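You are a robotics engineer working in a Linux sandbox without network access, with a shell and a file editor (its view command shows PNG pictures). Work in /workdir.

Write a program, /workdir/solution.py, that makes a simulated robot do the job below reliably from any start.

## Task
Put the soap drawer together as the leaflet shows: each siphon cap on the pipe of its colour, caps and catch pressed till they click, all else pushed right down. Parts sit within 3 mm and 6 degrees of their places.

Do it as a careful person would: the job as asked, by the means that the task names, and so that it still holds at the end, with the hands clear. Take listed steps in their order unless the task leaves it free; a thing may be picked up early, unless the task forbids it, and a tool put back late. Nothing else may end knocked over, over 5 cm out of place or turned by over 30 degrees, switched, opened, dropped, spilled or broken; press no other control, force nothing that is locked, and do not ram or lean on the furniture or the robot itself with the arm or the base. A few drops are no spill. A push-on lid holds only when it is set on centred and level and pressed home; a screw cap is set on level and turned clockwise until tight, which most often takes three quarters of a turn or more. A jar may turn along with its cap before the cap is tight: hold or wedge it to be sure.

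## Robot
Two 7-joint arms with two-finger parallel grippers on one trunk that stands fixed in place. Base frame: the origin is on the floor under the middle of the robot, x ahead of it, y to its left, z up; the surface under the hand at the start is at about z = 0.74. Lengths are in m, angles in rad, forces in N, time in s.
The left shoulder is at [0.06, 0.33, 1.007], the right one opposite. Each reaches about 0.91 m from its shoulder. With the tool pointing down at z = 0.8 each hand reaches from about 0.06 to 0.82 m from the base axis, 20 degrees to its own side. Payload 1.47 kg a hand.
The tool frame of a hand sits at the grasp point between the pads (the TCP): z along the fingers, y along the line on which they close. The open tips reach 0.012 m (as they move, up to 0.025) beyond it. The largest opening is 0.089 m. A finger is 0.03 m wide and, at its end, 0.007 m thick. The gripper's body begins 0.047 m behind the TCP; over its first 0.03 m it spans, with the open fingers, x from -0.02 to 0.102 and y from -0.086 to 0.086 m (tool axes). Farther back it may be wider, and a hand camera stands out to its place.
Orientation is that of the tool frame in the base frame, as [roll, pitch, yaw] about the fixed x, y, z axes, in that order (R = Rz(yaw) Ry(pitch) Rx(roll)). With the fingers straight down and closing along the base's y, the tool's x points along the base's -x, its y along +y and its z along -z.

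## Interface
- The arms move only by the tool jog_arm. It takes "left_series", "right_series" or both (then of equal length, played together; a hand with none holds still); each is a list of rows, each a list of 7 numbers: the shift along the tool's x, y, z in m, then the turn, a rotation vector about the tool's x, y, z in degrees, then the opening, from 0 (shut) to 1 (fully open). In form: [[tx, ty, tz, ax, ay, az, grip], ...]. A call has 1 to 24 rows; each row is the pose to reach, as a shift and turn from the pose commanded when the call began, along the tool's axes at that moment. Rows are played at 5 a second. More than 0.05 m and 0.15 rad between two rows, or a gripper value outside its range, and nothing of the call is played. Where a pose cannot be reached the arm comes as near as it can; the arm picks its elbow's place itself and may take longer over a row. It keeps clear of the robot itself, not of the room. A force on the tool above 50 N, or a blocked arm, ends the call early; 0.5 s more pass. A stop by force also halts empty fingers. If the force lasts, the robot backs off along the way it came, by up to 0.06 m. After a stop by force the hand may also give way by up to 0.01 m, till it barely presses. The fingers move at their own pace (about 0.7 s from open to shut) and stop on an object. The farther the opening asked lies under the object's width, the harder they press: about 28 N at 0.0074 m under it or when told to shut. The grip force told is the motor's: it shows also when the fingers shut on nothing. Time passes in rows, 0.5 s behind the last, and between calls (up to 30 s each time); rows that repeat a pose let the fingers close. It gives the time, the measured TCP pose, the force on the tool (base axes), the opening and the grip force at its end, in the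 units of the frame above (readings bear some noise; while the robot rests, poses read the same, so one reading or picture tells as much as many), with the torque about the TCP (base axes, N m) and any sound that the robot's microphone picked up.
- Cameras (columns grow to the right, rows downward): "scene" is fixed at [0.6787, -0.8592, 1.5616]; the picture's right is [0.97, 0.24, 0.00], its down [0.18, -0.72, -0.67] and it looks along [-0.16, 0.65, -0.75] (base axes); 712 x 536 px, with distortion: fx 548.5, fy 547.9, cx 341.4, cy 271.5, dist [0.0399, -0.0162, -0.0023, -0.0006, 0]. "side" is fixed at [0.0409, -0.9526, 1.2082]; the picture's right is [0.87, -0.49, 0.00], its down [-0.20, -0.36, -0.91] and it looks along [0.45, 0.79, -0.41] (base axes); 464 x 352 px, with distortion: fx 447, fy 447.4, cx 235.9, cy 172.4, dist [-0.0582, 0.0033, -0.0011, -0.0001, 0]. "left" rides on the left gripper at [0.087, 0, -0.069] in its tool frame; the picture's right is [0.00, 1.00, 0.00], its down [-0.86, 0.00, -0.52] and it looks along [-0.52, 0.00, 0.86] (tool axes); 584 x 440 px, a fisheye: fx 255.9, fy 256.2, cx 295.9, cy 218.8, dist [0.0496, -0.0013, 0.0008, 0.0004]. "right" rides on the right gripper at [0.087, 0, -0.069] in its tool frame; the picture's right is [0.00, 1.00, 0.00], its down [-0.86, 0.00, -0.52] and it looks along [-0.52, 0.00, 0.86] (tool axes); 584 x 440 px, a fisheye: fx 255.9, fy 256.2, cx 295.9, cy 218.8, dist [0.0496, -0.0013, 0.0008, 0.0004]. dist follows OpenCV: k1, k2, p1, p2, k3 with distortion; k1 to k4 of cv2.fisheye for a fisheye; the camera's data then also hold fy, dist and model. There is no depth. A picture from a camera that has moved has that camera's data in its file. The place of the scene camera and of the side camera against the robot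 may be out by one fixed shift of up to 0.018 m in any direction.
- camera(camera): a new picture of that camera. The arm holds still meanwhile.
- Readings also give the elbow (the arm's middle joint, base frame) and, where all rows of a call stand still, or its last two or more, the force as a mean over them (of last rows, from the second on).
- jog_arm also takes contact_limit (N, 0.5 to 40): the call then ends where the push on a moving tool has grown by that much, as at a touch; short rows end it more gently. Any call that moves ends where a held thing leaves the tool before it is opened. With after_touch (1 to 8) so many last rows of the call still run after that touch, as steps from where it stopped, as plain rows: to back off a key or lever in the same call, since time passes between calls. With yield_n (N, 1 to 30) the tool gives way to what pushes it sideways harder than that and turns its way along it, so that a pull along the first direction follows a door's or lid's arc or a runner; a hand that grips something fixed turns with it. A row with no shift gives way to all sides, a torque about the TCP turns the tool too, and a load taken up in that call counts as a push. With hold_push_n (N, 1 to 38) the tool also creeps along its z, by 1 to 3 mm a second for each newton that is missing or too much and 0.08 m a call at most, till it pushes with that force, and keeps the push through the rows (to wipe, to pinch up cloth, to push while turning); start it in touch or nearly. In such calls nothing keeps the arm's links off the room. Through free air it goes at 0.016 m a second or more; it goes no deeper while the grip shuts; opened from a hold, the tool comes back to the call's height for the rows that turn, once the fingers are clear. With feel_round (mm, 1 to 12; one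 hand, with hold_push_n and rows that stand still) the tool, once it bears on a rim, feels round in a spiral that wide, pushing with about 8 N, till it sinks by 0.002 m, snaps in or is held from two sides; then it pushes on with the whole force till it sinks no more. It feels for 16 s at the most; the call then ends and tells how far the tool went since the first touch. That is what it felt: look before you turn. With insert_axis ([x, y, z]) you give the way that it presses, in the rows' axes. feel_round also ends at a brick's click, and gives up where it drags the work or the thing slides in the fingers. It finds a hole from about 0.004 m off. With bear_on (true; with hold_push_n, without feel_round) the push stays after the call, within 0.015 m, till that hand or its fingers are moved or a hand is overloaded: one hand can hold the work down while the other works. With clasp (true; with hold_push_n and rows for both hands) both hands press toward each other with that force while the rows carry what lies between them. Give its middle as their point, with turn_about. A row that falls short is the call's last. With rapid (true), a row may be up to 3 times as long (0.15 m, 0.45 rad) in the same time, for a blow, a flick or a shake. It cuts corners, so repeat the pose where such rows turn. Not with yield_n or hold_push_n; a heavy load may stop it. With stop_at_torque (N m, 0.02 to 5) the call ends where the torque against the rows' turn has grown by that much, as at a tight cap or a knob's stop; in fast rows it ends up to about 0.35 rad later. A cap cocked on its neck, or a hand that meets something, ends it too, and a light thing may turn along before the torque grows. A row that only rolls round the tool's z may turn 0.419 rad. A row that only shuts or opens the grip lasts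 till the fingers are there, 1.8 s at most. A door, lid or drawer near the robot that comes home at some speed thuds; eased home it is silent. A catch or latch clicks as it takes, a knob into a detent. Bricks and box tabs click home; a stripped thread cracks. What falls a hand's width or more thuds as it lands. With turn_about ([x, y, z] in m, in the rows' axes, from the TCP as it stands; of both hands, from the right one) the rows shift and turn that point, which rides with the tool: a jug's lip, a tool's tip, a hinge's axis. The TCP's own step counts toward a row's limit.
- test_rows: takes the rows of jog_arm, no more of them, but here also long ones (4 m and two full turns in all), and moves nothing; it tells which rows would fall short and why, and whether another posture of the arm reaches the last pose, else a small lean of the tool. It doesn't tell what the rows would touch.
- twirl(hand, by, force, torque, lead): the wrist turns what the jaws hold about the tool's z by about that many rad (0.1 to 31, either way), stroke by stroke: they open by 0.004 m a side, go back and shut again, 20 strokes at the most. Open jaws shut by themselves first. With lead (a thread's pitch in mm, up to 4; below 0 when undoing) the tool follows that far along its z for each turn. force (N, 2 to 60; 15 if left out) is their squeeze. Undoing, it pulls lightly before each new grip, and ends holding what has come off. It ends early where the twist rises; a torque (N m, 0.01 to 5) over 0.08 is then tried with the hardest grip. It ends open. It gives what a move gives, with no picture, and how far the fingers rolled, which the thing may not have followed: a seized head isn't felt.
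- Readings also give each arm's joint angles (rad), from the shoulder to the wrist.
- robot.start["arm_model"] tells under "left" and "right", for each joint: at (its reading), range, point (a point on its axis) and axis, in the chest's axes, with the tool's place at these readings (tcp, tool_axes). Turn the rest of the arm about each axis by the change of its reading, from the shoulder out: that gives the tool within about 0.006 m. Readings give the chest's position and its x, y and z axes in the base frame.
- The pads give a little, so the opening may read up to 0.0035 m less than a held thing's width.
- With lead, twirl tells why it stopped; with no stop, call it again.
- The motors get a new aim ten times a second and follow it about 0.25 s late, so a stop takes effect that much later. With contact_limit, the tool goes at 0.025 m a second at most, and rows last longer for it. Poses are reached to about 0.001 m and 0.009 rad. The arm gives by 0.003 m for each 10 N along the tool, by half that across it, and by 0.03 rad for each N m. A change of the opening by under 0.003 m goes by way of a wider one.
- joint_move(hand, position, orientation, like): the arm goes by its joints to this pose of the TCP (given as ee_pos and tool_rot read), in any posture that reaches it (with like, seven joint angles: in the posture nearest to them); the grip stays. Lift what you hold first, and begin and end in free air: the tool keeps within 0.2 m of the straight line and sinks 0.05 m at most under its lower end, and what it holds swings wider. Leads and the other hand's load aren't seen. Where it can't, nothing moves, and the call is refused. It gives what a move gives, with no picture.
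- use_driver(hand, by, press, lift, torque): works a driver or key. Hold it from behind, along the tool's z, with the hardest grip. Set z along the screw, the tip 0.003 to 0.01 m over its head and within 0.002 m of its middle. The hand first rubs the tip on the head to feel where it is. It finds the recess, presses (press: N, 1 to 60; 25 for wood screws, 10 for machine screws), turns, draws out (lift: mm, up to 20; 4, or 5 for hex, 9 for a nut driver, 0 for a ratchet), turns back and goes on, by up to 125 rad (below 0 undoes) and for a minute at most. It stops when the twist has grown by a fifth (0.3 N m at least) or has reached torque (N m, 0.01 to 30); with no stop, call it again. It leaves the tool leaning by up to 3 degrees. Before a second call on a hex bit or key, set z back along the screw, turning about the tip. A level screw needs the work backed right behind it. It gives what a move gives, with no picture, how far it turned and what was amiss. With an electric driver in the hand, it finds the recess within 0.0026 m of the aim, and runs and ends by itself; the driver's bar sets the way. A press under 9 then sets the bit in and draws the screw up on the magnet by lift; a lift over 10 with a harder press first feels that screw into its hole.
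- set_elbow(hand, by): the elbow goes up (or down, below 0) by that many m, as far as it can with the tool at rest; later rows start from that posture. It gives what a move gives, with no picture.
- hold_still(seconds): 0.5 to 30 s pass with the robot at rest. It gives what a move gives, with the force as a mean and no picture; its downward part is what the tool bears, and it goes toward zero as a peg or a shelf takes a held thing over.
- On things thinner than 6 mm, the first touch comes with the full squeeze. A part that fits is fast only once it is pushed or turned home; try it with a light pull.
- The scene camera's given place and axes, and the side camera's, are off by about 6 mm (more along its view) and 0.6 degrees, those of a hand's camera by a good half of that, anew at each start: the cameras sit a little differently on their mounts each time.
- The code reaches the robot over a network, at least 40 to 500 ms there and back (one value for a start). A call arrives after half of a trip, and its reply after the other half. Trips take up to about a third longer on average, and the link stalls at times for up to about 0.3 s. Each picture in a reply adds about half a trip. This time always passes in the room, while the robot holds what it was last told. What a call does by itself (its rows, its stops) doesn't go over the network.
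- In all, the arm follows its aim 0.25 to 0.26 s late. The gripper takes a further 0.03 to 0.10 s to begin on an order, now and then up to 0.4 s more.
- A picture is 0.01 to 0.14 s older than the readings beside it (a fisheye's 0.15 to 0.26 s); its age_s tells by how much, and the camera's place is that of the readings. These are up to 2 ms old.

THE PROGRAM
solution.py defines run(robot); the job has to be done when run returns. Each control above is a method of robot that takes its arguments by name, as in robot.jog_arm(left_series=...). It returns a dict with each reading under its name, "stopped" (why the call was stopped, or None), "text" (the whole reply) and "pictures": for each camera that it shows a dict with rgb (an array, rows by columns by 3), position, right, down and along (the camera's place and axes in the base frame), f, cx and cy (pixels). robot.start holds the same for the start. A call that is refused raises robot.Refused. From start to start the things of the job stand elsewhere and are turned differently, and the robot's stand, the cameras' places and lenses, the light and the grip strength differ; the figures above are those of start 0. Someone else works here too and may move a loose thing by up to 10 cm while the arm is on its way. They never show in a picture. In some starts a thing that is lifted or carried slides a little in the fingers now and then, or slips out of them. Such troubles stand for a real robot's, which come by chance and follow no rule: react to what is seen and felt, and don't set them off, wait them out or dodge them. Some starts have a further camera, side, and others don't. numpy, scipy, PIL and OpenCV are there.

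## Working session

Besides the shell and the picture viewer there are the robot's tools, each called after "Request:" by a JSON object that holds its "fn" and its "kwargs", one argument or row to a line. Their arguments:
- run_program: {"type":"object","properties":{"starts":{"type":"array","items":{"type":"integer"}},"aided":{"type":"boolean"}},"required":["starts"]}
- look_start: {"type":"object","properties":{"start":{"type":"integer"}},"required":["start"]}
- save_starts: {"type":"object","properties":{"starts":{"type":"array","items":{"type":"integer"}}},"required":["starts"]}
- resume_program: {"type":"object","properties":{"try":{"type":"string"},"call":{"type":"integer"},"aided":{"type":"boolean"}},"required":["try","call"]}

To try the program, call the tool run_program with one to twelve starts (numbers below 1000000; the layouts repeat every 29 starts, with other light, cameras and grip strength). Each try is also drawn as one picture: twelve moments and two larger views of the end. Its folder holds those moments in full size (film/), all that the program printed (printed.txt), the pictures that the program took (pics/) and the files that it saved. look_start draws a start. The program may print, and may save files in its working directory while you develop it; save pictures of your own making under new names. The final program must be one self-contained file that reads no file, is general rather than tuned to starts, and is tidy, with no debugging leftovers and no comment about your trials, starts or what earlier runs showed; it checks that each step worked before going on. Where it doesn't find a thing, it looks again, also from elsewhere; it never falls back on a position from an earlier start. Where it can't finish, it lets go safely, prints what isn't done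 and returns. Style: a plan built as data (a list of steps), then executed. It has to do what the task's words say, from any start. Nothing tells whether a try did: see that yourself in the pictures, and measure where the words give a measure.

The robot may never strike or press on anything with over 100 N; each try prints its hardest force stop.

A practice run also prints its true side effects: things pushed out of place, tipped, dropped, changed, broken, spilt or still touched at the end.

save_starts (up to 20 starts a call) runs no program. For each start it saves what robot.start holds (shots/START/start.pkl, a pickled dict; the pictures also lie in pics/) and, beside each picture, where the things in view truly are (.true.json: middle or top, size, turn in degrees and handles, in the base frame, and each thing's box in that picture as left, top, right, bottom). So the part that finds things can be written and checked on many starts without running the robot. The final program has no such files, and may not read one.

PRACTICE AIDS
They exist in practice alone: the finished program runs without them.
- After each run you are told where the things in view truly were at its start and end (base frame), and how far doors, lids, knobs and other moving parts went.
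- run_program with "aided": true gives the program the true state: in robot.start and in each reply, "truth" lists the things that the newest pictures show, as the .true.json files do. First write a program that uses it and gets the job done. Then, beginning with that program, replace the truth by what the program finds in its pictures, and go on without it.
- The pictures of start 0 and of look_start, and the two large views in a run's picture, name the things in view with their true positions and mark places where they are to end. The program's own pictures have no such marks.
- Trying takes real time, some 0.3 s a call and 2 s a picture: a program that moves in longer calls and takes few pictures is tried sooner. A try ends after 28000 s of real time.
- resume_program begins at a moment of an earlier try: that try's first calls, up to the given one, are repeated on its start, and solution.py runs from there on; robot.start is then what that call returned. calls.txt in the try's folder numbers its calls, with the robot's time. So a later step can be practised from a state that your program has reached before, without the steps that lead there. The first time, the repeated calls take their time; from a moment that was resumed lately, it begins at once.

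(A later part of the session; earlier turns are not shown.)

```bash
cd /workdir; cat src/30_fit* src/40_find*
```

```text
# ---------------------------------------------------------------- fitting forms to pictures

def ramp(value, low, high):
    return np.clip((value - low) / (high - low), 0, 1)


def likeness(colour, rgb):
    """How much each pixel (float, 0 to 1) looks like the named colour, from 0 to 1."""
    hsv = cv2.cvtColor(rgb.reshape(-1, 1, 3), cv2.COLOR_RGB2HSV).reshape(rgb.shape)
    hue, saturation, value = hsv[..., 0], hsv[..., 1], hsv[..., 2]

    def near(middle, width):
        return ramp(width - np.abs((hue - middle + 180) % 360 - 180), -4, 4)

    if colour in HUES:
        middle, width, least = HUES[colour]
        return near(middle, width) * ramp(saturation, least - 0.08, least + 0.08) * ramp(value, 0.03, 0.07)
    bluish = ramp((rgb[..., 2] - rgb[..., 0]) / (value + 0.03), -0.02, 0.08)
    if colour == "table":
        return bluish * near(200, 35) * (1 - ramp(saturation, 0.5, 0.62))
    if colour == "black":
        return (1 - bluish) * (1 - ramp(value, 0.25, 0.75)) * (1 - ramp(saturation * value, 0.1, 0.16))
    return (1 - bluish) * ramp(value, 0.16, 0.3) * (1 - ramp(saturation, 0.42, 0.56))


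def plane_grid(area, height, pitch):
    """Points a pitch apart on a level plane, x by y."""
    x, y = np.meshgrid(*(np.arange(low, high, pitch) for low, high in area), indexing="ij")
    return np.dstack([x, y, np.full_like(x, height)]).astype(np.float32)


def camera_frame(picture):
    axes = np.c_[picture["right"], picture["down"], picture["along"]]
    return pose(picture["position"], Rotation.from_matrix(axes).as_matrix())


class Lens:
    """How a hand camera really sits, as a twist from its given place, how well that is known, and its cast."""

    def __init__(self):
        self.twist, self.cast = np.zeros(6), np.ones(3)
        self.weight = np.diag(1 / np.array([0.0025, 0.0025, 0.005, 0.005, 0.005, 0.005]) ** 2)


class View:
    """One fisheye picture with the place of its camera and whatever of the robot blocks it."""

    def __init__(self, picture, lens, blockers):
        self.rgb = cv2.GaussianBlur(picture["rgb"].astype(np.float32) / 255, (0, 0), 0.6)
        self.given = camera_frame(picture)
        self.focal = float(picture["f"]), float(picture["fy"])
        self.centre = float(picture["cx"]), float(picture["cy"])
        self.bend = [float(k) for k in picture["dist"][3::-1]] + [1.0]
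        self.lens, self.blockers = lens, blockers
        self.balance()
        self.tint = functools.lru_cache(None)(lambda colour: likeness(colour, self.rgb).astype(np.float32))

    def balance(self):
        """Takes out the picture's colour cast, going by the table top."""
        pixels, shown = self.cover(plane_grid(WORK_AREA, TABLE, 0.008))
        colours = self.sample(pixels)[shown]
        blueness = (colours[:, 2] - colours[:, 0]) / (colours.max(1) + 0.05)
        table = (blueness > 0.03) & (blueness < 0.5) & (colours[:, 1] > 0.15) & (colours[:, 1] < 0.7)
        if table.sum() > 300:
            colour = np.median(colours[table], 0)
            self.lens.cast = np.clip(np.log(colour[1] * TABLE_TINT) / np.log(colour), 0.88, 1.12)
        self.rgb = self.rgb ** self.lens.cast.astype(np.float32)

    @property
    def frame(self):
        return self.given @ twist(self.lens.twist)

    def image_of(self, local):
        x, y, z = np.moveaxis(local, -1, 0)
        side = np.sqrt(x * x + y * y) + 1e-12
        angle = np.arctan2(side, z)
        scale = functools.reduce(lambda total, k: total * angle * angle + k, self.bend) * angle / side
        return np.stack([x * scale * self.focal[0] + self.centre[0], y * scale * self.focal[1] + self.centre[1]], -1)

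    def pixels(self, points):
        return self.image_of(carry(inverse(self.frame), points))

    def shows(self, pixels):
        """Which pixels lie in the picture and in the lens's circle."""
        rows, columns = self.rgb.shape[:2]
        right, down = pixels[..., 0] - columns / 2, pixels[..., 1] - rows / 2
        return (np.abs(down) < rows / 2 - 5) & (right * right + down * down < (columns / 2) ** 2)

    def cover(self, grid, *blockers):
        """The pixels that show a fine grid, and which of its points are in the picture and not hidden."""
        coarse = grid[2::4, 2::4]
        hidden = Boxes.joined([self.blockers, *blockers]).hide(self.frame[:3, 3], coarse.reshape(-1, 3))
        hidden = cv2.resize(hidden.reshape(coarse.shape[:2]).astype(np.float32), grid.shape[1::-1])
        pixels = self.image_of(cv2.transform(grid, inverse(self.frame)[:3]))
        return pixels, self.shows(pixels) & (hidden < 0.4)

    def sample(self, pixels, image=None):
        pixels = pixels.astype(np.float32)
        return cv2.remap(self.rgb if image is None else image, pixels[..., 0], pixels[..., 1],
                         cv2.INTER_LINEAR, borderMode=cv2.BORDER_REPLICATE)


@dataclass
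class Edges:
    """Edge points of a form and where a picture shows them."""
    view: View
    points: np.ndarray
    normals: np.ndarray
    found: np.ndarray
    trust: np.ndarray
    length: np.ndarray
    outline: np.ndarray
    index: np.ndarray


def find_edges(view, shape, frame, blockers, reach):
    """Looks up to `reach` pixels across each edge in sight for the step in colour that belongs to it."""
    eye = view.frame[:3, 3]
    index, outline = shape.edges_from(carry(inverse(frame), eye))
    points = carry(frame, shape.points[index])
    here = view.pixels(points)
    keep = view.shows(here) & ~Boxes.joined([view.blockers, blockers]).hide(eye, points)
    index, outline, points, here = index[keep], outline[keep], points[keep], here[keep]
    if len(index) < 3:
        return None
    along = view.pixels(points + 1e-4 * shape.tangents[index] @ frame[:3, :3].T) - here
    length = np.linalg.norm(along, axis=1) * 1e4 * np.linalg.norm(points - eye, axis=1) / view.focal[0]
    along = unit(along)
    normals = along[:, ::-1] * [1, -1]
    outward = view.pixels(points + 1e-4 * shape.outward[index] @ frame[:3, :3].T) - here
    normals *= np.where((normals * outward).sum(1) < 0, -1, 1)[:, None]
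    steps = np.arange(-np.ceil(2 * reach) - 5, np.ceil(2 * reach) + 6) / 2
    line = here[:, None] + steps[:, None] * normals[:, None]
    strips = [view.sample(line + side * along[:, None]) for side in (-1.0, 0.0, 1.0)]
    profile = sum(strips) / 3
    change = np.linalg.norm(profile[:, 2:] - profile[:, :-2], axis=2)[:, 2:-2]
    own = np.zeros(profile.shape[:2])
    for colour in set(shape.colours[index]):
        rows = shape.colours[index] == colour
        own[rows] = likeness(colour, profile[rows])
    inner = maximum_filter1d(own, 4, origin=1)[:, :-6]
    outer = minimum_filter1d(own, 4, origin=-2)[:, 6:]
    level = profile.max(2)
    strength = np.minimum(change / (0.25 + (level[:, :-6] + level[:, 6:]) / 2), 0.5)
    crosswise = np.linalg.norm(strips[0] - strips[2], axis=2)[:, 3:-3] / 2
    fitting = np.where(outline[:, None], inner * (1 - 0.75 * outer), 0.25 * inner * outer)
    merit = np.sqrt(strength) * fitting * ramp(change - crosswise, 0, 0.02) * ramp(strength, 0.012, 0.04)
    peak = (change[:, 1:-1] >= change[:, :-2]) & (change[:, 1:-1] > change[:, 2:])
    offsets = steps[4:-4]
    best = (merit[:, 1:-1] * peak * np.exp(-(offsets / reach) ** 2)).argmax(1)
    rows = np.arange(len(best))
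    light = profile[rows[:, None], best[:, None] + np.arange(9)] ** 2.2
    rise = light[:, -1] - light[:, 0]
    passed = ((light - light[:, :1]) * rise[:, None]).sum(2) / ((rise * rise).sum(1)[:, None] + 1e-9)
    offset = offsets[best] + np.clip(2.25 - passed.clip(0, 1).sum(1) / 2, -1, 1)
    trust = np.minimum(merit[rows, best + 1] * peak[rows, best] / 0.4, 1)
    return Edges(view, shape.points[index], normals, here + offset[:, None] * normals, trust,
                 ramp(length, 0.15, 0.5), outline, index)


def misfit(edges, frame):
    """The edges' errors in pixels, and their slopes by a twist of the thing and of the camera."""
    view = edges.view
    to_camera = inverse(view.frame) @ frame
    local = carry(to_camera, edges.points)
    here = view.image_of(local)
    slope = np.stack([((view.image_of(local + 1e-5 * axis) - here) * edges.normals).sum(1)
                      for axis in np.eye(3)], 1) / 1e-5
    own = slope @ to_camera[:3, :3]
    return (((here - edges.found) * edges.normals).sum(1),
            np.c_[own, np.cross(edges.points, own)], -np.c_[slope, np.cross(local, slope)])


@dataclass
class Fit:
    """A form being fitted. `weight` ties its frame to `prior`, as a twist in its own axes."""
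    shape: Shape
    frame: np.ndarray
    weight: np.ndarray
    blockers: Boxes
    prior: np.ndarray = None
    score: float = 0.0


NEAR, FAR, WIDE = (3, 2, 1.5), (8, 5, 3, 2, 1.5), (14, 10, 7, 5, 3, 2, 1.5)


def leeway(frame, axes, shift, swing):
    """The weight for a frame that may shift along and swing about the given axes by so much."""
    own = frame[:3, :3].T @ axes
    weight = np.zeros((6, 6))
    weight[:3, :3] = own @ np.diag(1 / np.square(shift)) @ own.T
    weight[3:, 3:] = own @ np.diag(1 / np.square(swing)) @ own.T
    return weight


def doubt_of_side(fit, views):
    """How strongly the pictures deny that a form's mark is on the side where the fit has it, from 0 to 1."""
    votes = []
    for view in views if fit.shape.mark is not None else ():
        eye = view.frame[:3, 3]
        front = -unit(carry(inverse(fit.frame), eye) - fit.shape.middle)[1]
        points = carry(fit.frame, fit.shape.mark * [1, np.sign(front), 1])
        pixels = view.pixels(points)
        shown = view.shows(pixels) & ~Boxes.joined([view.blockers, fit.blockers]).hide(eye, points)
        if abs(front) > 0.3 and shown[:3].any() and shown[3:].any():
            light = view.sample(pixels[None])[0].mean(1)
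            plain = ramp(np.median(light[:3][shown[:3]]) / (light[3:][shown[3:]].mean() + 0.01), 0.7, 0.9)
            votes.append(np.sign(front) * (2 * plain - 1))
    return np.clip(sum(votes), 0, 1)


def doubt_of_cover(fit, views):
    """How strongly the pictures show bare table where the fit has a white thing, from 0 to 1."""
    filling, bare = fit.shape.filling, [np.zeros(1)]
    points = carry(fit.frame, filling[np.random.default_rng(0).integers(len(filling), size=120)])
    for view in views if fit.shape.colour == "white" else ():
        pixels = view.pixels(points)
        shown = view.shows(pixels) & ~Boxes.joined([view.blockers, fit.blockers]).hide(view.frame[:3, 3], points)
        bare.append(view.sample(pixels[None], view.tint("table"))[0][shown])
    return ramp(np.concatenate(bare).mean(), 0.06, 0.25)


def adjust(fits, views, reaches, calibrate=False):
    """Moves the forms, and if asked the cameras, till the forms' edges lie on those in the pictures."""
    lenses = list(dict.fromkeys(view.lens for view in views)) if calibrate else []
    former = [lens.twist.copy() for lens in lenses]
    spans = [np.arange(6 * k, 6 * k + 6) for k in range(len(fits) + len(lenses))]
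    for fit in fits:
        fit.prior = fit.frame.copy() if fit.prior is None else fit.prior
    for reach in reaches:
        sets = [(k, edges) for k, fit in enumerate(fits) for view in views
                if (edges := find_edges(view, fit.shape, fit.frame, fit.blockers, reach))]
        for width in (reach / 2, reach / 3, reach / 4):
            weight, pull = np.zeros((6 * len(spans),) * 2), np.zeros(6 * len(spans))
            priors = [(fit.weight, twist_of(inverse(fit.prior) @ fit.frame)) for fit in fits]
            priors += [(lens.weight, lens.twist - old) for lens, old in zip(lenses, former)]
            for span, (tie, off) in zip(spans, priors):
                weight[np.ix_(span, span)] += tie
                pull[span] += tie @ off
            for k, edges in sets:
                error, slopes, camera = misfit(edges, fits[k].frame)
                span = spans[k]
                if calibrate:
                    slopes = np.c_[slopes, camera]
                    span = np.r_[span, spans[len(fits) + lenses.index(edges.view.lens)]]
                share = edges.trust * edges.length / (1 + (error / width) ** 2) ** 2
                weight[np.ix_(span, span)] += slopes.T @ (slopes * share[:, None])
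                pull[span] += slopes.T @ (error * share)
            step = -np.linalg.solve(weight, pull)
            for fit, span in zip(fits, spans):
                fit.frame = fit.frame @ twist(step[span])
            for lens, span in zip(lenses, spans[len(fits):]):
                lens.twist = lens.twist + step[span]
    spread = np.linalg.inv(weight)
    for lens, span in zip(lenses, spans[len(fits):]):
        lens.weight = np.linalg.inv(spread[np.ix_(span, span)])
    for k, fit in enumerate(fits):
        hits, count = 0.0, 8.0
        for edges in (edges for j, edges in sets if j == k):
            worth = np.where(edges.outline, 1.0, 0.3) * edges.length
            hits += worth @ (ramp(edges.trust, 0.07, 0.3) * np.exp(-(misfit(edges, fit.frame)[0] / 0.9) ** 2))
            count += worth.sum()
        fit.score = hits / count * (1 - 0.4 * doubt_of_side(fit, views)) * (1 - 0.5 * doubt_of_cover(fit, views))
    return sets


def best_fit(start, frames, views, reaches=(NEAR, FAR, WIDE)):
    """The best fit from any of the frames; the first frame and the nearest reach are given the benefit."""
    def worth(k, rank):
        fit = start(frames[k])
        adjust([fit], views, reaches[rank])
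        return fit.score - 0.03 * bool(k) - 0.01 * rank, fit

    return max(itertools.starmap(worth, np.ndindex(len(frames), len(reaches))), key=lambda pair: pair[0])[1]

# ---------------------------------------------------------------- finding things

BEARINGS = np.arange(16, dtype=np.float32) * np.pi / 8


def edge_maps(views, colour, grid, blockers):
    """For each outward bearing, how clearly the views show an edge of that colour at the grid's points."""
    total = np.zeros((len(BEARINGS), *grid.shape[:2]), np.float32)
    seen, sum_up = np.full(grid.shape[:2], 0.4, np.float32), np.ones((1, 3))
    for view in views:
        pixels, shown = view.cover(grid, blockers)
        seen += shown
        rgb, own = view.sample(pixels), view.sample(pixels, view.tint(colour))
        by_x, by_y = cv2.Sobel(rgb, -1, 0, 1), cv2.Sobel(rgb, -1, 1, 0)
        xx, yy, xy = (cv2.transform(product, sum_up) for product in (by_x * by_x, by_y * by_y, by_x * by_y))
        strength = ramp(np.sqrt(xx + yy) / (1 + 1.4 * cv2.transform(rgb, sum_up)), 0.03, 0.15)
        at = np.nonzero(shown & (strength > 0.05) & (cv2.dilate(own, None) > 0.1))
        bearing = np.arctan2(2 * xy[at], xx[at] - yy[at]) / 2
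        across = 1.2 * np.array([np.cos(bearing), np.sin(bearing)])
        ahead, behind = (map_coordinates(own, at + side * across, order=1) for side in (1, -1))
        facing = np.cos(bearing - BEARINGS[:, None])
        merit = np.where(facing > 0, behind * (1 - 0.5 * ahead), ahead * (1 - 0.5 * behind))
        total[:, at[0], at[1]] += strength[at] * merit * np.exp(8 * (facing * facing - 1))
    return np.stack([cv2.GaussianBlur(layer, (0, 0), 0.7) for layer in total / seen])


def level_outline(shape, frame, count=90):
    """Points on the level edges that outline a form from above, and their outward bearings."""
    middle = carry(frame, shape.middle)
    eyes = [middle + 0.3 * Z + 0.2 * turn(k * np.pi / 3 * Z) @ X for k in range(6)]
    index = np.concatenate([seen[outline] for seen, outline in
                            (shape.edges_from(carry(inverse(frame), eye)) for eye in eyes)])
    index = np.sort(index[np.abs(shape.tangents[index] @ frame[2, :3]) < 0.3])
    index = index[np.linspace(0, len(index) - 1, min(count, len(index))).astype(int)]
    across = np.cross(shape.tangents[index] @ frame[:3, :3].T, Z)
    across *= np.sign((across * (shape.outward[index] @ frame[:3, :3].T)).sum(1))[:, None]
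    return carry(frame, shape.points[index]), np.arctan2(across[:, 1], across[:, 0])


def rests_of(kind):
    """The ways in which a thing may rest, upright first, each with its middle over the origin."""
    frames, ups = [], []
    for rotation in (turn(np.pi / 2 * axis) for axis in (0 * Y, Y, -Y, X, -X, 2 * Y)):
        if all(rotation[2] @ up < 0.9 for up in ups):
            ups += [same[2, :3] for same in kind.alike(pose(rotation=rotation))]
            foot = TABLE - (kind.shape.corners @ rotation[2]).min()
            frames.append(pose(np.r_[-(rotation @ kind.shape.middle)[:2], foot], rotation))
    return frames


def sweep(kind, rests, views, spots, blockers, count):
    """The likeliest frames of a thing that rests in one of these ways with its middle near one of the spots."""
    shape, pitch, maps, found = kind.shape, 0.003, {}, []
    rim = int(np.linalg.norm(shape.corners - shape.middle, axis=1).max() / pitch) + 2
    low, high = spots.min(0)[:2], spots.max(0)[:2]
    grid = plane_grid(np.c_[low - rim * pitch, high + (rim + 1) * pitch], TABLE, pitch)
    rows, columns = np.array(grid.shape[:2]) - 2 * rim
    allowed = np.zeros((rows, columns), np.uint8)
    allowed[tuple(((spots[:, :2] - low) / pitch).astype(int).T)] = 1
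    allowed = cv2.dilate(allowed, None)
    for rest in rests:
        points, bearings = level_outline(shape, rest)
        heights = np.rint((points[:, 2] - TABLE) / 0.006).astype(int)
        for height in set(heights) - set(maps):
            maps[height] = edge_maps(views, shape.colour, grid + np.float32(0.006 * height * Z), blockers)
        radius = np.linalg.norm(points[:, :2], axis=1).max()
        headings = np.arange(0, 2 * np.pi / (kind.fold if rest[2, 2] > 0.9 else 1), min(0.3, 2 * pitch / radius))
        merits = np.zeros((len(headings), rows, columns), np.float32)
        sides = np.rint(bearings * 2 / np.pi + 0.01).astype(int) % 4
        for merit, heading in zip(merits, headings):
            cells = rim + np.rint((points @ turn(heading * Z).T)[:, :2] / pitch).astype(int)
            layers = np.rint((bearings + heading) * 8 / np.pi).astype(int) % 16
            sums = np.zeros((4, rows, columns), np.float32)
            for side, height, layer, (row, column) in zip(sides, heights, layers, cells):
                sums[side] += maps[height][layer, row:row + rows, column:column + columns]
            merit += allowed * np.sqrt(sums).sum(0) ** 2 / len(points)
        near, peaks = max(4, int(0.25 * radius / pitch)), []
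        for _ in range(4 * count):
            k, row, column = np.unravel_index(merits.argmax(), merits.shape)
            frame = standing(*grid[row + rim, column + rim, :2], 0, headings[k]) @ rest
            if merits[k, row, column] > 0.03 and shape.boxes.at(frame).clearance(blockers, 0.0) > -0.009:
                peaks.append((merits[k, row, column], frame))
            alike = np.abs(wrapped(headings - headings[k])) < 0.5
            merits[alike, max(0, row - near):row + near + 1, max(0, column - near):column + near + 1] = 0
        found += peaks[:count]
    return [frame for merit, frame in found if merit > 0.4 * max(merit for merit, _ in found)]


def best_views(views, point, count):
    """The nearest views that show the point."""
    def rank(view):
        shown = view.shows(view.pixels(point)) and not view.blockers.hide(view.frame[:3, 3], point[None])[0]
        return np.linalg.norm(view.frame[:3, 3] - point) + (not shown)
    return sorted(views, key=rank)[:count]


def stands_firmly(kind, frame):
    return kind.stands and frame[2, 2] > 0.995 and abs(frame[2, 3] - TABLE) < 0.002


def settled(kind, frame, blockers):
    """A fit that starts from the frame; a thing that does not stand firmly is free to lean."""
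    firm = stands_firmly(kind, frame)
    if firm:
        frame = standing(*frame[:2, 3], TABLE, np.arctan2(frame[1, 0], frame[0, 0]))
    rise, lean = (0.0002, 0.001) if firm else (0.003, 0.06)
    return Fit(kind.shape, frame, leeway(frame, np.eye(3), (0.02, 0.02, rise), (lean, lean, 0.5)), blockers)


def identify(kind, rests, views, floors, blockers, count=3):
    """Fits of a thing that rests on one of the floors, each a set of level spots; the best comes first."""
    fits = [settled(kind, frame, blockers) for spots in floors if len(spots) for frame in sweep(
        kind, [shifted(rest, Z * (spots[0, 2] - TABLE)) for rest in rests], views, spots, blockers, count)]
    for fit in fits:
        adjust([fit], best_views(views, carry(fit.frame, kind.shape.middle), 4), (6, 4, 2.5, 1.5))
        astray = np.linalg.norm((np.concatenate(floors) - carry(fit.frame, kind.shape.middle))[:, :2], axis=1).min()
        sunk = -kind.shape.boxes.at(fit.frame).clearance(blockers, 0.0)
        fit.score *= 1 - 0.5 * max(ramp(sunk, 0.005, 0.009), ramp(astray, 0.004, 0.008))
    return sorted(fits, key=lambda fit: -fit.score)


def opened(mask, size):
    return cv2.morphologyEx(mask, cv2.MORPH_OPEN, np.ones((size, size), np.uint8))


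class Ground:
    """The table top on a grid of 5 mm: how far it extends, and what stands along its back."""

    def __init__(self, views):
        self.grid = plane_grid(WORK_AREA, TABLE, 0.005)
        covers = [view.cover(self.grid) for view in views]
        votes = sum(shown * (view.sample(pixels, view.tint("table")) - 0.3)
                    for view, (pixels, shown) in zip(views, covers))
        bare = (votes > 0.2).astype(np.uint8)
        _, labels, stats, _ = cv2.connectedComponentsWithStats(opened(bare, 5))
        largest = (labels == 1 + stats[1:, cv2.CC_STAT_AREA].argmax()).astype(np.uint8)
        corners = cv2.boxPoints(cv2.minAreaRect(cv2.findNonZero(largest)))
        top = cv2.fillConvexPoly(np.zeros_like(largest), np.rint(corners).astype(np.int32), 1)
        _, labels = cv2.connectedComponents(opened(top * (1 - bare) * (self.grid[..., 0] > 0.72), 8))
        behind = np.cumsum(np.isin(labels, labels[top.any(1)][-10:]) & (labels > 0), 0) > 0
        self.inland = cv2.distanceTransform(top * ~behind, cv2.DIST_L2, 5) * 0.005
        (_, back), (first, _) = WORK_AREA
        strips = [(first + 0.005 * k, 0.005 * behind[:, k:k + 6].sum(0).max()) for k in range(0, len(behind[0]), 6)]
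        self.back_row = Boxes.spanning([[(back - max(depth, 0.06), back + 0.2), (y - 0.005, y + 0.03),
                                         (TABLE - 0.01, TABLE + 0.27)] for y, depth in strips])

    def margin(self, points):
        """How far the points lie from the table's edges and from its back row."""
        cells = np.rint((points[..., :2] - self.grid[0, 0, :2]) / 0.005).astype(int)
        return self.inland[tuple(np.moveaxis(cells.clip(0, np.array(self.inland.shape) - 1), -1, 0))]

    def floors(self, at, point, within):
        """Spots near a point where a thing may lie: on the table, on the rack and in the shell."""
        spots = self.grid[self.inland > 0.012]
        spots = spots[np.linalg.norm((spots - point)[:, :2], axis=1) < within]
        floors = []
        for kind, half, level in ((RACK, (0.085, 0.125), 0.008), (SHELL, (0.075, 0.102), 0.004)):
            if kind in at:
                over = (np.abs(carry(inverse(at[kind]), spots)[:, :2]) < half).all(1)
                floors.append(spots[over] + level * Z)
                spots = spots[~over]
        return [spots] + floors
```

```bash
cd /workdir; cat src/50_arm* src/60_cell*
```

```text
# ---------------------------------------------------------------- the arms

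FULL_OPENING = 0.089
IDLE_OPENING = 0.012
DOWN = np.diag([-1.0, 1.0, -1.0])


def tip_reach(opening):
    """How far the finger tips stand beyond the TCP; they swing forward as they shut."""
    return np.sqrt(0.055 ** 2 - (opening / 2 - 0.009) ** 2) - 0.03


@functools.lru_cache(None)
def hand_boxes(opening):
    """The gripper, its camera and the wrist in the tool's frame."""
    tip, side = tip_reach(opening) * 1000, opening * 500
    spans = [[span(18), span(40), (-47, tip - 42)], [(-26, 36), span(53), (-150, -45)],
             [(-62, -26), span(35), (-118, -72)], [(36, 116), span(24), (-102, -54)],
             [span(44), span(44), (-290, -150)]]
    for s in (-1, 1):
        spans += [[span(15), (s * side, s * (side + 7)), (tip - 42, tip)],
                  [span(10), (s * side, s * (side + 13.5)), (tip - 45, tip - 7)],
                  [span(17), (s * (side + 2), s * (side + 26)), (tip - 55, tip - 36)],
                  [span(17), (s * (side + 2), s * (side + 50)), (-85, tip - 55)]]
    return Boxes.spanning(np.array(spans) / 1000)


class Chain:
    """An arm's kinematics, for many postures at once."""

    def __init__(self, start, side):
        model = start["arm_model"][side]
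        chest = pose(start["chest position"], np.transpose(start["chest axes"]))
        self.zero, self.range = np.array(model["at"]), np.array(model["range"])
        self.points, self.axes = carry(chest, model["point"]), unit(np.array(model["axis"]) @ chest[:3, :3].T)
        self.tool = chest @ pose(model["tcp"], Rotation.from_matrix(np.transpose(model["tool_axes"])).as_matrix())
        self.shoulder = self.points[0]
        self.limits = self.range + [0.15, -0.15]
        self.limits[3, 0] = 0.72

    def forward(self, joints):
        """The tool frames, and each joint's point and axis."""
        frames, points, axes = np.tile(np.eye(4), (len(joints), 1, 1)), [], []
        for point, axis, angle in zip(self.points, self.axes, (joints - self.zero).T):
            points.append(frames[:, :3, :3] @ point + frames[:, :3, 3])
            axes.append(frames[:, :3, :3] @ axis)
            step = np.tile(np.eye(4), (len(joints), 1, 1))
            step[:, :3, :3] = Rotation.from_rotvec(angle[:, None] * axis).as_matrix()
            step[:, :3, 3] = point - step[:, :3, :3] @ point
            frames = frames @ step
        return frames @ self.tool, np.stack(points, 1), np.stack(axes, 1)

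    def slack(self, frames):
        """How much farther than these tool frames the arm could comfortably stretch."""
        wrist = frames[..., :3, 3] - 0.247 * frames[..., :3, 2] - self.shoulder
        along = (wrist * frames[..., :3, 2]).sum(-1)
        aside = np.sqrt(np.maximum((wrist ** 2).sum(-1) - along ** 2, 0))
        return 0.632 - np.hypot(along, aside - 0.076)

    def solve(self, frames):
        """Elbow-up postures for the tool frames, and which of them are well within the joints' ranges."""
        frames = np.asarray(frames).reshape(-1, 4, 4)
        if not len(frames):
            return np.zeros((0, 7)), np.zeros(0, bool)
        wrist = frames[:, :3, 3] - 0.247 * frames[:, :3, 2] - self.shoulder
        rest = np.tile([0.0, 0.2, 0.0, 1.4, 0.0, 1.2, 0.0], (len(frames), 1))
        ahead = self.forward(rest[:1])[1][0, 5] - self.shoulder
        bearing = np.arctan2(wrist[:, 1], wrist[:, 0]) - np.arctan2(ahead[1], ahead[0])
        rest[:, 0] = np.sign(self.axes[0, 2]) * wrapped(bearing)
        joints = rest.copy()
        for k in range(22):
            reached, points, axes = self.forward(joints)
            swing = turn_of(frames[:, :3, :3] @ reached[:, :3, :3].transpose(0, 2, 1))
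            if k == 0:
                joints[:, 6] = (swing * axes[:, 6]).sum(1)
                continue
            error = np.c_[frames[:, :3, 3] - reached[:, :3, 3], 0.3 * swing]
            slopes = np.concatenate([np.cross(axes, reached[:, None, :3, 3] - points), 0.3 * axes], 2)
            normal = slopes.transpose(0, 2, 1) @ slopes + 1e-4 * np.eye(6)
            step = (slopes @ np.linalg.solve(normal, error[..., None]))[..., 0]
            joints += step * np.minimum(1, 0.4 / (np.abs(step).max(1, keepdims=True) + 1e-9))
            joints[:, :6] = joints[:, :6].clip(*self.limits[:6].T)
        joints[:, 6] = wrapped(joints[:, 6])
        return joints, (np.linalg.norm(error, axis=1) < 0.002) & (np.abs(joints[:, 6]) < 2.85)

    def links(self, joints):
        """Boxes round the upper arm, the forearm and the wrist."""
        frames, points, _ = self.forward(np.array([joints], float))
        line = [*points[0, [1, 3, 5]], carry(frames[0], -0.2 * Z)]
        middles, axes, halves = [], [], []
        for start, end in zip(line, line[1:]):
            along = unit(end - start)
            aside = unit(np.cross(along, Z + 0.01 * X))
            middles.append((start + end) / 2)
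            axes.append(np.c_[along, aside, np.cross(along, aside)])
            halves.append([np.linalg.norm(end - start) / 2 + 0.04, 0.05, 0.05])
        return Boxes(np.array(middles), np.array(axes), np.array(halves))


def glide(start, end, stride=0.045, spin=None):
    """Frames a row apart on a straight line; the tool's z swings the short way while it rolls by `spin`."""
    swing = swing_between(start[:3, 2], end[:3, 2])
    if spin is None:
        spin = roll_between(start, end)
    way = end[:3, 3] - start[:3, 3]
    count = int(np.ceil(max(np.linalg.norm(way) / stride, np.hypot(np.linalg.norm(swing), spin) / 0.14, 1e-6)))
    return [pose(start[:3, 3] + share * way, turn(share * swing) @ start[:3, :3] @ turn(share * spin * Z))
            for share in np.arange(1, count + 1) / count]


class Hand:
    """One arm with its gripper and camera: its newest readings and its plain moves."""

    def __init__(self, robot, side):
        self.robot, self.side = robot, side
        self.chain, self.lens = Chain(robot.start, side), Lens()
        self.outward = Y if side == "left" else -Y
        self.read(robot.start)
        self.asked = self.opening
        self.camera = inverse(self.frame) @ camera_frame(robot.start["pictures"][side])
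        self.load, self.clicked = None, False

    def read(self, reply):
        side = self.side
        self.frame = pose(reply[f"{side}_ee_pos"], Rotation.from_euler("xyz", reply[f"{side}_tool_rot"]).as_matrix())
        self.force, self.joints = np.array(reply[f"{side}_force"]), np.array(reply[f"{side}_joint angles"])
        self.opening = float(np.clip(reply[f"{side}_opening"], 0, FULL_OPENING))
        self.reply = reply

    def boxes(self):
        return hand_boxes(round(self.opening, 3)).at(self.frame)

    def body(self):
        return Boxes.joined([self.boxes(), self.chain.links(self.joints)])

    def held(self):
        return self.frame @ inverse(self.load.grasp.frame)

    def rows(self, base, frames):
        moves = [twist_of(inverse(base) @ frame) for frame in frames]
        for before, move in zip(moves, moves[1:]):
            other_way = move[3:] - 2 * np.pi * unit(move[3:])
            move[3:] = min(move[3:], other_way, key=lambda spin: np.linalg.norm(spin - before[3:]))
        return {f"{self.side}_series": [[*move[:3].tolist(), *np.degrees(move[3:]).tolist(),
                                         min(1.0, self.asked / FULL_OPENING)] for move in moves]}

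    def play(self, frames, **options):
        """Leads the tool through the frames; false where the robot stopped it early."""
        base, calls = self.frame, -(-len(frames) // 24)
        for chunk in np.array_split(np.array(frames), calls):
            self.read(self.robot.jog_arm(**self.rows(base, chunk), **options))
            self.clicked |= any(sound in str(self.reply.get("heard")) for sound in ("snap", "click"))
            if self.reply["stopped"]:
                return False
            base = chunk[-1]
        return True

    def rest(self, rows=1):
        return self.play([self.frame] * rows)

    def follow(self, frames):
        """Plays a path and waits for the arm; true if it has come to the path's end."""
        if not self.play(frames + frames[-1:]):
            return False
        for _ in range(4):
            before = self.frame
            if gap(before, frames[-1])[0] < 0.005 or not self.rest() or gap(before, self.frame)[0] < 0.0005:
                break
        distance, angle = gap(self.frame, frames[-1])
        return distance < 0.012 and angle < 0.06

    def trim(self, target, within=0.0004, lever=0.05):
        """Works off what the arm's play leaves between the tool and a frame close by."""
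        for attempt in range(6):
            distance, angle = gap(self.frame, target)
            if max(distance, angle * lever) < within * (1 + 0.25 * attempt):
                break
            self.play(glide(self.frame, between(self.frame, target, 1.0 if distance > 0.0015 else 0.7)))

    def feel(self, target, limit, stride=0.004):
        """Goes straight and slowly to the target; false if it met a push of `limit` on the way."""
        return self.play(glide(self.frame, target, stride), contact_limit=limit)

    def push(self, force, rows=6):
        """Bears straight down with that force."""
        self.play([self.frame] * rows, hold_push_n=force, insert_axis=(-self.frame[2, :3]).tolist())

    def set_opening(self, opening):
        self.asked = float(np.clip(opening, 0, FULL_OPENING))
        self.rest(2)

    def reaches_along(self, frames):
        """Whether the robot itself expects to follow these frames from its present posture."""
        picks = np.unique(np.linspace(0, len(frames) - 1, min(len(frames), 24)).round().astype(int))
        reply = self.robot.test_rows(**self.rows(self.frame, [frames[k] for k in picks]))
        return f"{self.side} hand would fall short" not in reply

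# ---------------------------------------------------------------- the cell: what is where, and how to get about

SAFE_HEIGHT = TABLE + 0.078


class Trouble(Exception):
    """Something did not go as meant; the step goes on from what is then seen."""


@dataclass(eq=False)
class Grasp:
    """The tool's frame in a thing's own, the width between the pads, and how poor a hold that is."""
    frame: np.ndarray
    width: float
    cost: float = 0.0


@dataclass
class Load:
    kind: Kind
    grasp: Grasp

    def fills(self, opening):
        return max(0.0008, self.grasp.width - 0.0045) < opening < self.grasp.width + 0.003


class Cell:
    """The two hands and all that is known of the table."""

    def __init__(self, robot):
        self.robot = robot
        self.hands = [Hand(robot, "left"), Hand(robot, "right")]
        self.at, self.fitted, self.ground = {}, [], None

    def other(self, hand):
        return self.hands[hand is self.hands[0]]

    def holder(self, kind):
        return next((hand for hand in self.hands if hand.load and hand.load.kind is kind), None)

    def where(self, kind):
        return self.holder(kind).held() if self.holder(kind) else self.at[kind]

    def note(self, kind, frame):
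        """Takes down where a thing is; what is in the shell goes along with it."""
        if hand := self.holder(kind):
            hand.load.grasp = Grasp(inverse(frame) @ hand.frame, hand.load.grasp.width)
        for part in self.contents() if kind is SHELL and kind in self.at else ():
            self.at[part] = frame @ inverse(self.at[SHELL]) @ self.at[part]
        self.at[kind] = frame

    def contents(self):
        """The parts that are fitted to the shell or lie in it."""
        inside = [kind for kind, frame in self.at.items() if kind is not SHELL and (
            np.abs(carry(inverse(self.at[SHELL]) @ frame, kind.shape.middle)[:2]) < (0.078, 0.118)).all()]
        return list(dict.fromkeys(self.fitted + inside))

    def things(self, *without):
        """Boxes round all that is not in a hand."""
        return Boxes.joined([kind.shape.boxes.at(frame) for kind, frame in self.at.items()
                             if kind not in without and not self.holder(kind)]
                            + ([self.ground.back_row] if self.ground else []))

    def screens(self, kind):
        """Boxes round all that may hide the thing from a camera."""
        return Boxes.joined([self.things(kind)] + [hand.load.kind.shape.boxes.at(hand.held()) for hand in self.hands
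                                                   if hand.load and hand.load.kind is not kind])


def room(boxes, obstacles, far=0.03):
    """The least gap between the boxes and the table or the obstacles."""
    above = boxes.lowest() - TABLE
    return above if above < 0 else min(above, boxes.clearance(obstacles, far))


def outfit(hand):
    """The hand and what it holds, in the tool's frame."""
    boxes = [hand_boxes(round(opening, 3)) for opening in {hand.opening, hand.opening if hand.load else hand.asked}]
    return Boxes.joined(boxes + ([hand.load.kind.shape.boxes.at(inverse(hand.load.grasp.frame))] if hand.load else []))


def whole_arm(hand):
    return Boxes.joined([outfit(hand).at(hand.frame), hand.chain.links(hand.joints)])


def backed(tool, distance):
    return tool @ pose(-distance * Z)


def effort(hand, frame, joints):
    """Roughly the seconds it takes to get to a frame."""
    swing = np.linalg.norm(swing_between(hand.frame[:3, 2], frame[:3, 2]))
    return max(gap(hand.frame, frame)[0] / 0.2, np.hypot(swing, joints[6] - hand.joints[6]) / 0.7)


def raised(hand, frame, height):
    """The frame lifted to at least that height, and drawn in where the arm would not reach it."""
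    lifted = shifted(frame, Z * max(0.0, height - frame[2, 3]))
    short = min(0.0, hand.chain.slack(frame)) - hand.chain.slack(lifted)
    return shifted(lifted, unit((hand.chain.shoulder - frame[:3, 3]) * [1, 1, 0]) * 1.2 * max(0.0, short))


def route(hand, target, height, spin):
    """Up to a height, across and down again, with a pause at each corner."""
    up, over = raised(hand, hand.frame, height), raised(hand, target, height)
    rise = glide(hand.frame, up) + [up] if gap(hand.frame, up)[0] > 0.001 else []
    fall = [over] + glide(over, target) if gap(over, target)[0] > 0.001 else []
    return rise + glide(up, over, spin=spin) + fall


def clear_paths(hand, target, obstacles):
    """Paths to the target that keep clear of the obstacles and cross the table at a safe height."""
    chain, moving = hand.chain, outfit(hand)
    ends = [(frame, room(moving.at(frame), obstacles), moving.at(frame).lowest()) for frame in (hand.frame, target)]

    def clear(frame):
        boxes, wide, low = moving.at(frame), 0.02, SAFE_HEIGHT
        for end, gap_there, lowest in ends:
            wide = min(wide, min(gap_there, 0.8 * gap_there) - 0.002 + 0.15 * gap(frame, end)[0])
            low = min(low, lowest - 0.004 + np.linalg.norm((frame - end)[:2, 3]) + 0.1 * gap(frame, end)[1])
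        return boxes.lowest() >= low and room(boxes, obstacles) >= wide

    joints, roll = chain.solve(target)[0][0], roll_between(hand.frame, target)
    wanted = (np.sign(chain.axes[6] @ chain.tool[:3, 2]) * (joints[6] - hand.joints[6])
              + (joints[0] - hand.joints[0]) * chain.axes[0] @ target[:3, 2])
    heights = TABLE + np.arange(0.1, 0.42, 0.03)
    heights = [0.0, *heights[heights > min(hand.frame[2, 3], target[2, 3]) + 0.01]]
    for spin in sorted((roll, roll - np.copysign(2 * np.pi, roll)), key=lambda spin: abs(spin - wanted)):
        paths = (route(hand, target, height, spin) for height in heights)
        yield from itertools.islice((path for path in paths if all(map(clear, path))), 0, 5, 2)


def check_load(cell, hand):
    """Notes it where a held thing has slipped out."""
    if hand.load and not hand.load.fills(hand.opening):
        kind, place = hand.load.kind, carry(hand.held(), hand.load.kind.shape.middle)
        hand.load = None
        cell.note(kind, shifted(rests_of(kind)[0], place * [1, 1, 0]))
        raise Trouble(f"the {kind.name} slipped out of the fingers")


def travel(cell, hand, target, aside=True):
    """Takes a hand to a frame through free air; with `aside` the other hand makes way if need be."""
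    other = cell.other(hand)
    there = Boxes.joined([outfit(hand).at(target), hand.chain.links(hand.chain.solve(target)[0][0])])
    if aside and there.clearance(whole_arm(other), 0.05) < 0.04:
        park(cell, other)
    for attempt in range(3):
        obstacles = Boxes.joined([cell.things(), whole_arm(other).grown(0.005)])
        path = next(filter(hand.reaches_along, clear_paths(hand, target, obstacles)), None)
        arrived = path and hand.follow(path)
        check_load(cell, hand)
        if arrived:
            return
        if aside and attempt == 0 and not is_parked(other):
            park(cell, other)
        elif attempt < 2:
            unwind(cell, hand, target)
    raise Trouble(f"the {hand.side} hand found no way")


def unwind(cell, hand, target):
    """Brings an arm into a fresh posture, high above its own side of the table."""
    hand.follow(glide(hand.frame, raised(hand, hand.frame, TABLE + 0.3)))
    frame = pose(hand.chain.shoulder * [0, 1, 0] + [0.45, 0, TABLE + 0.3], target[:3, :3])
    try:
        hand.read(cell.robot.joint_move(
            hand=hand.side, position=frame[:3, 3].tolist(), like=hand.chain.solve(frame)[0][0].tolist(),
            orientation=Rotation.from_matrix(frame[:3, :3]).as_euler("xyz").tolist()))
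    except cell.robot.Refused:
        pass


def parking_spot(hand):
    return hand.outward * 0.46 + [0.38, 0, TABLE + 0.25]


def is_parked(hand):
    return np.linalg.norm(hand.frame[:3, 3] - parking_spot(hand)) < 0.03


def park(cell, hand):
    """Takes a hand out to its own side, clear of the work."""
    if not is_parked(hand):
        frames = [pose(parking_spot(hand), turn(heading * Z) @ DOWN) for heading in np.arange(12) * np.pi / 6]
        choices = [(effort(hand, frame, joints) + 0.5 * abs(joints[6]), k) for k, (frame, joints, fine)
                   in enumerate(zip(frames, *hand.chain.solve(frames))) if fine]
        travel(cell, hand, frames[min(choices)[1]], aside=False)
```

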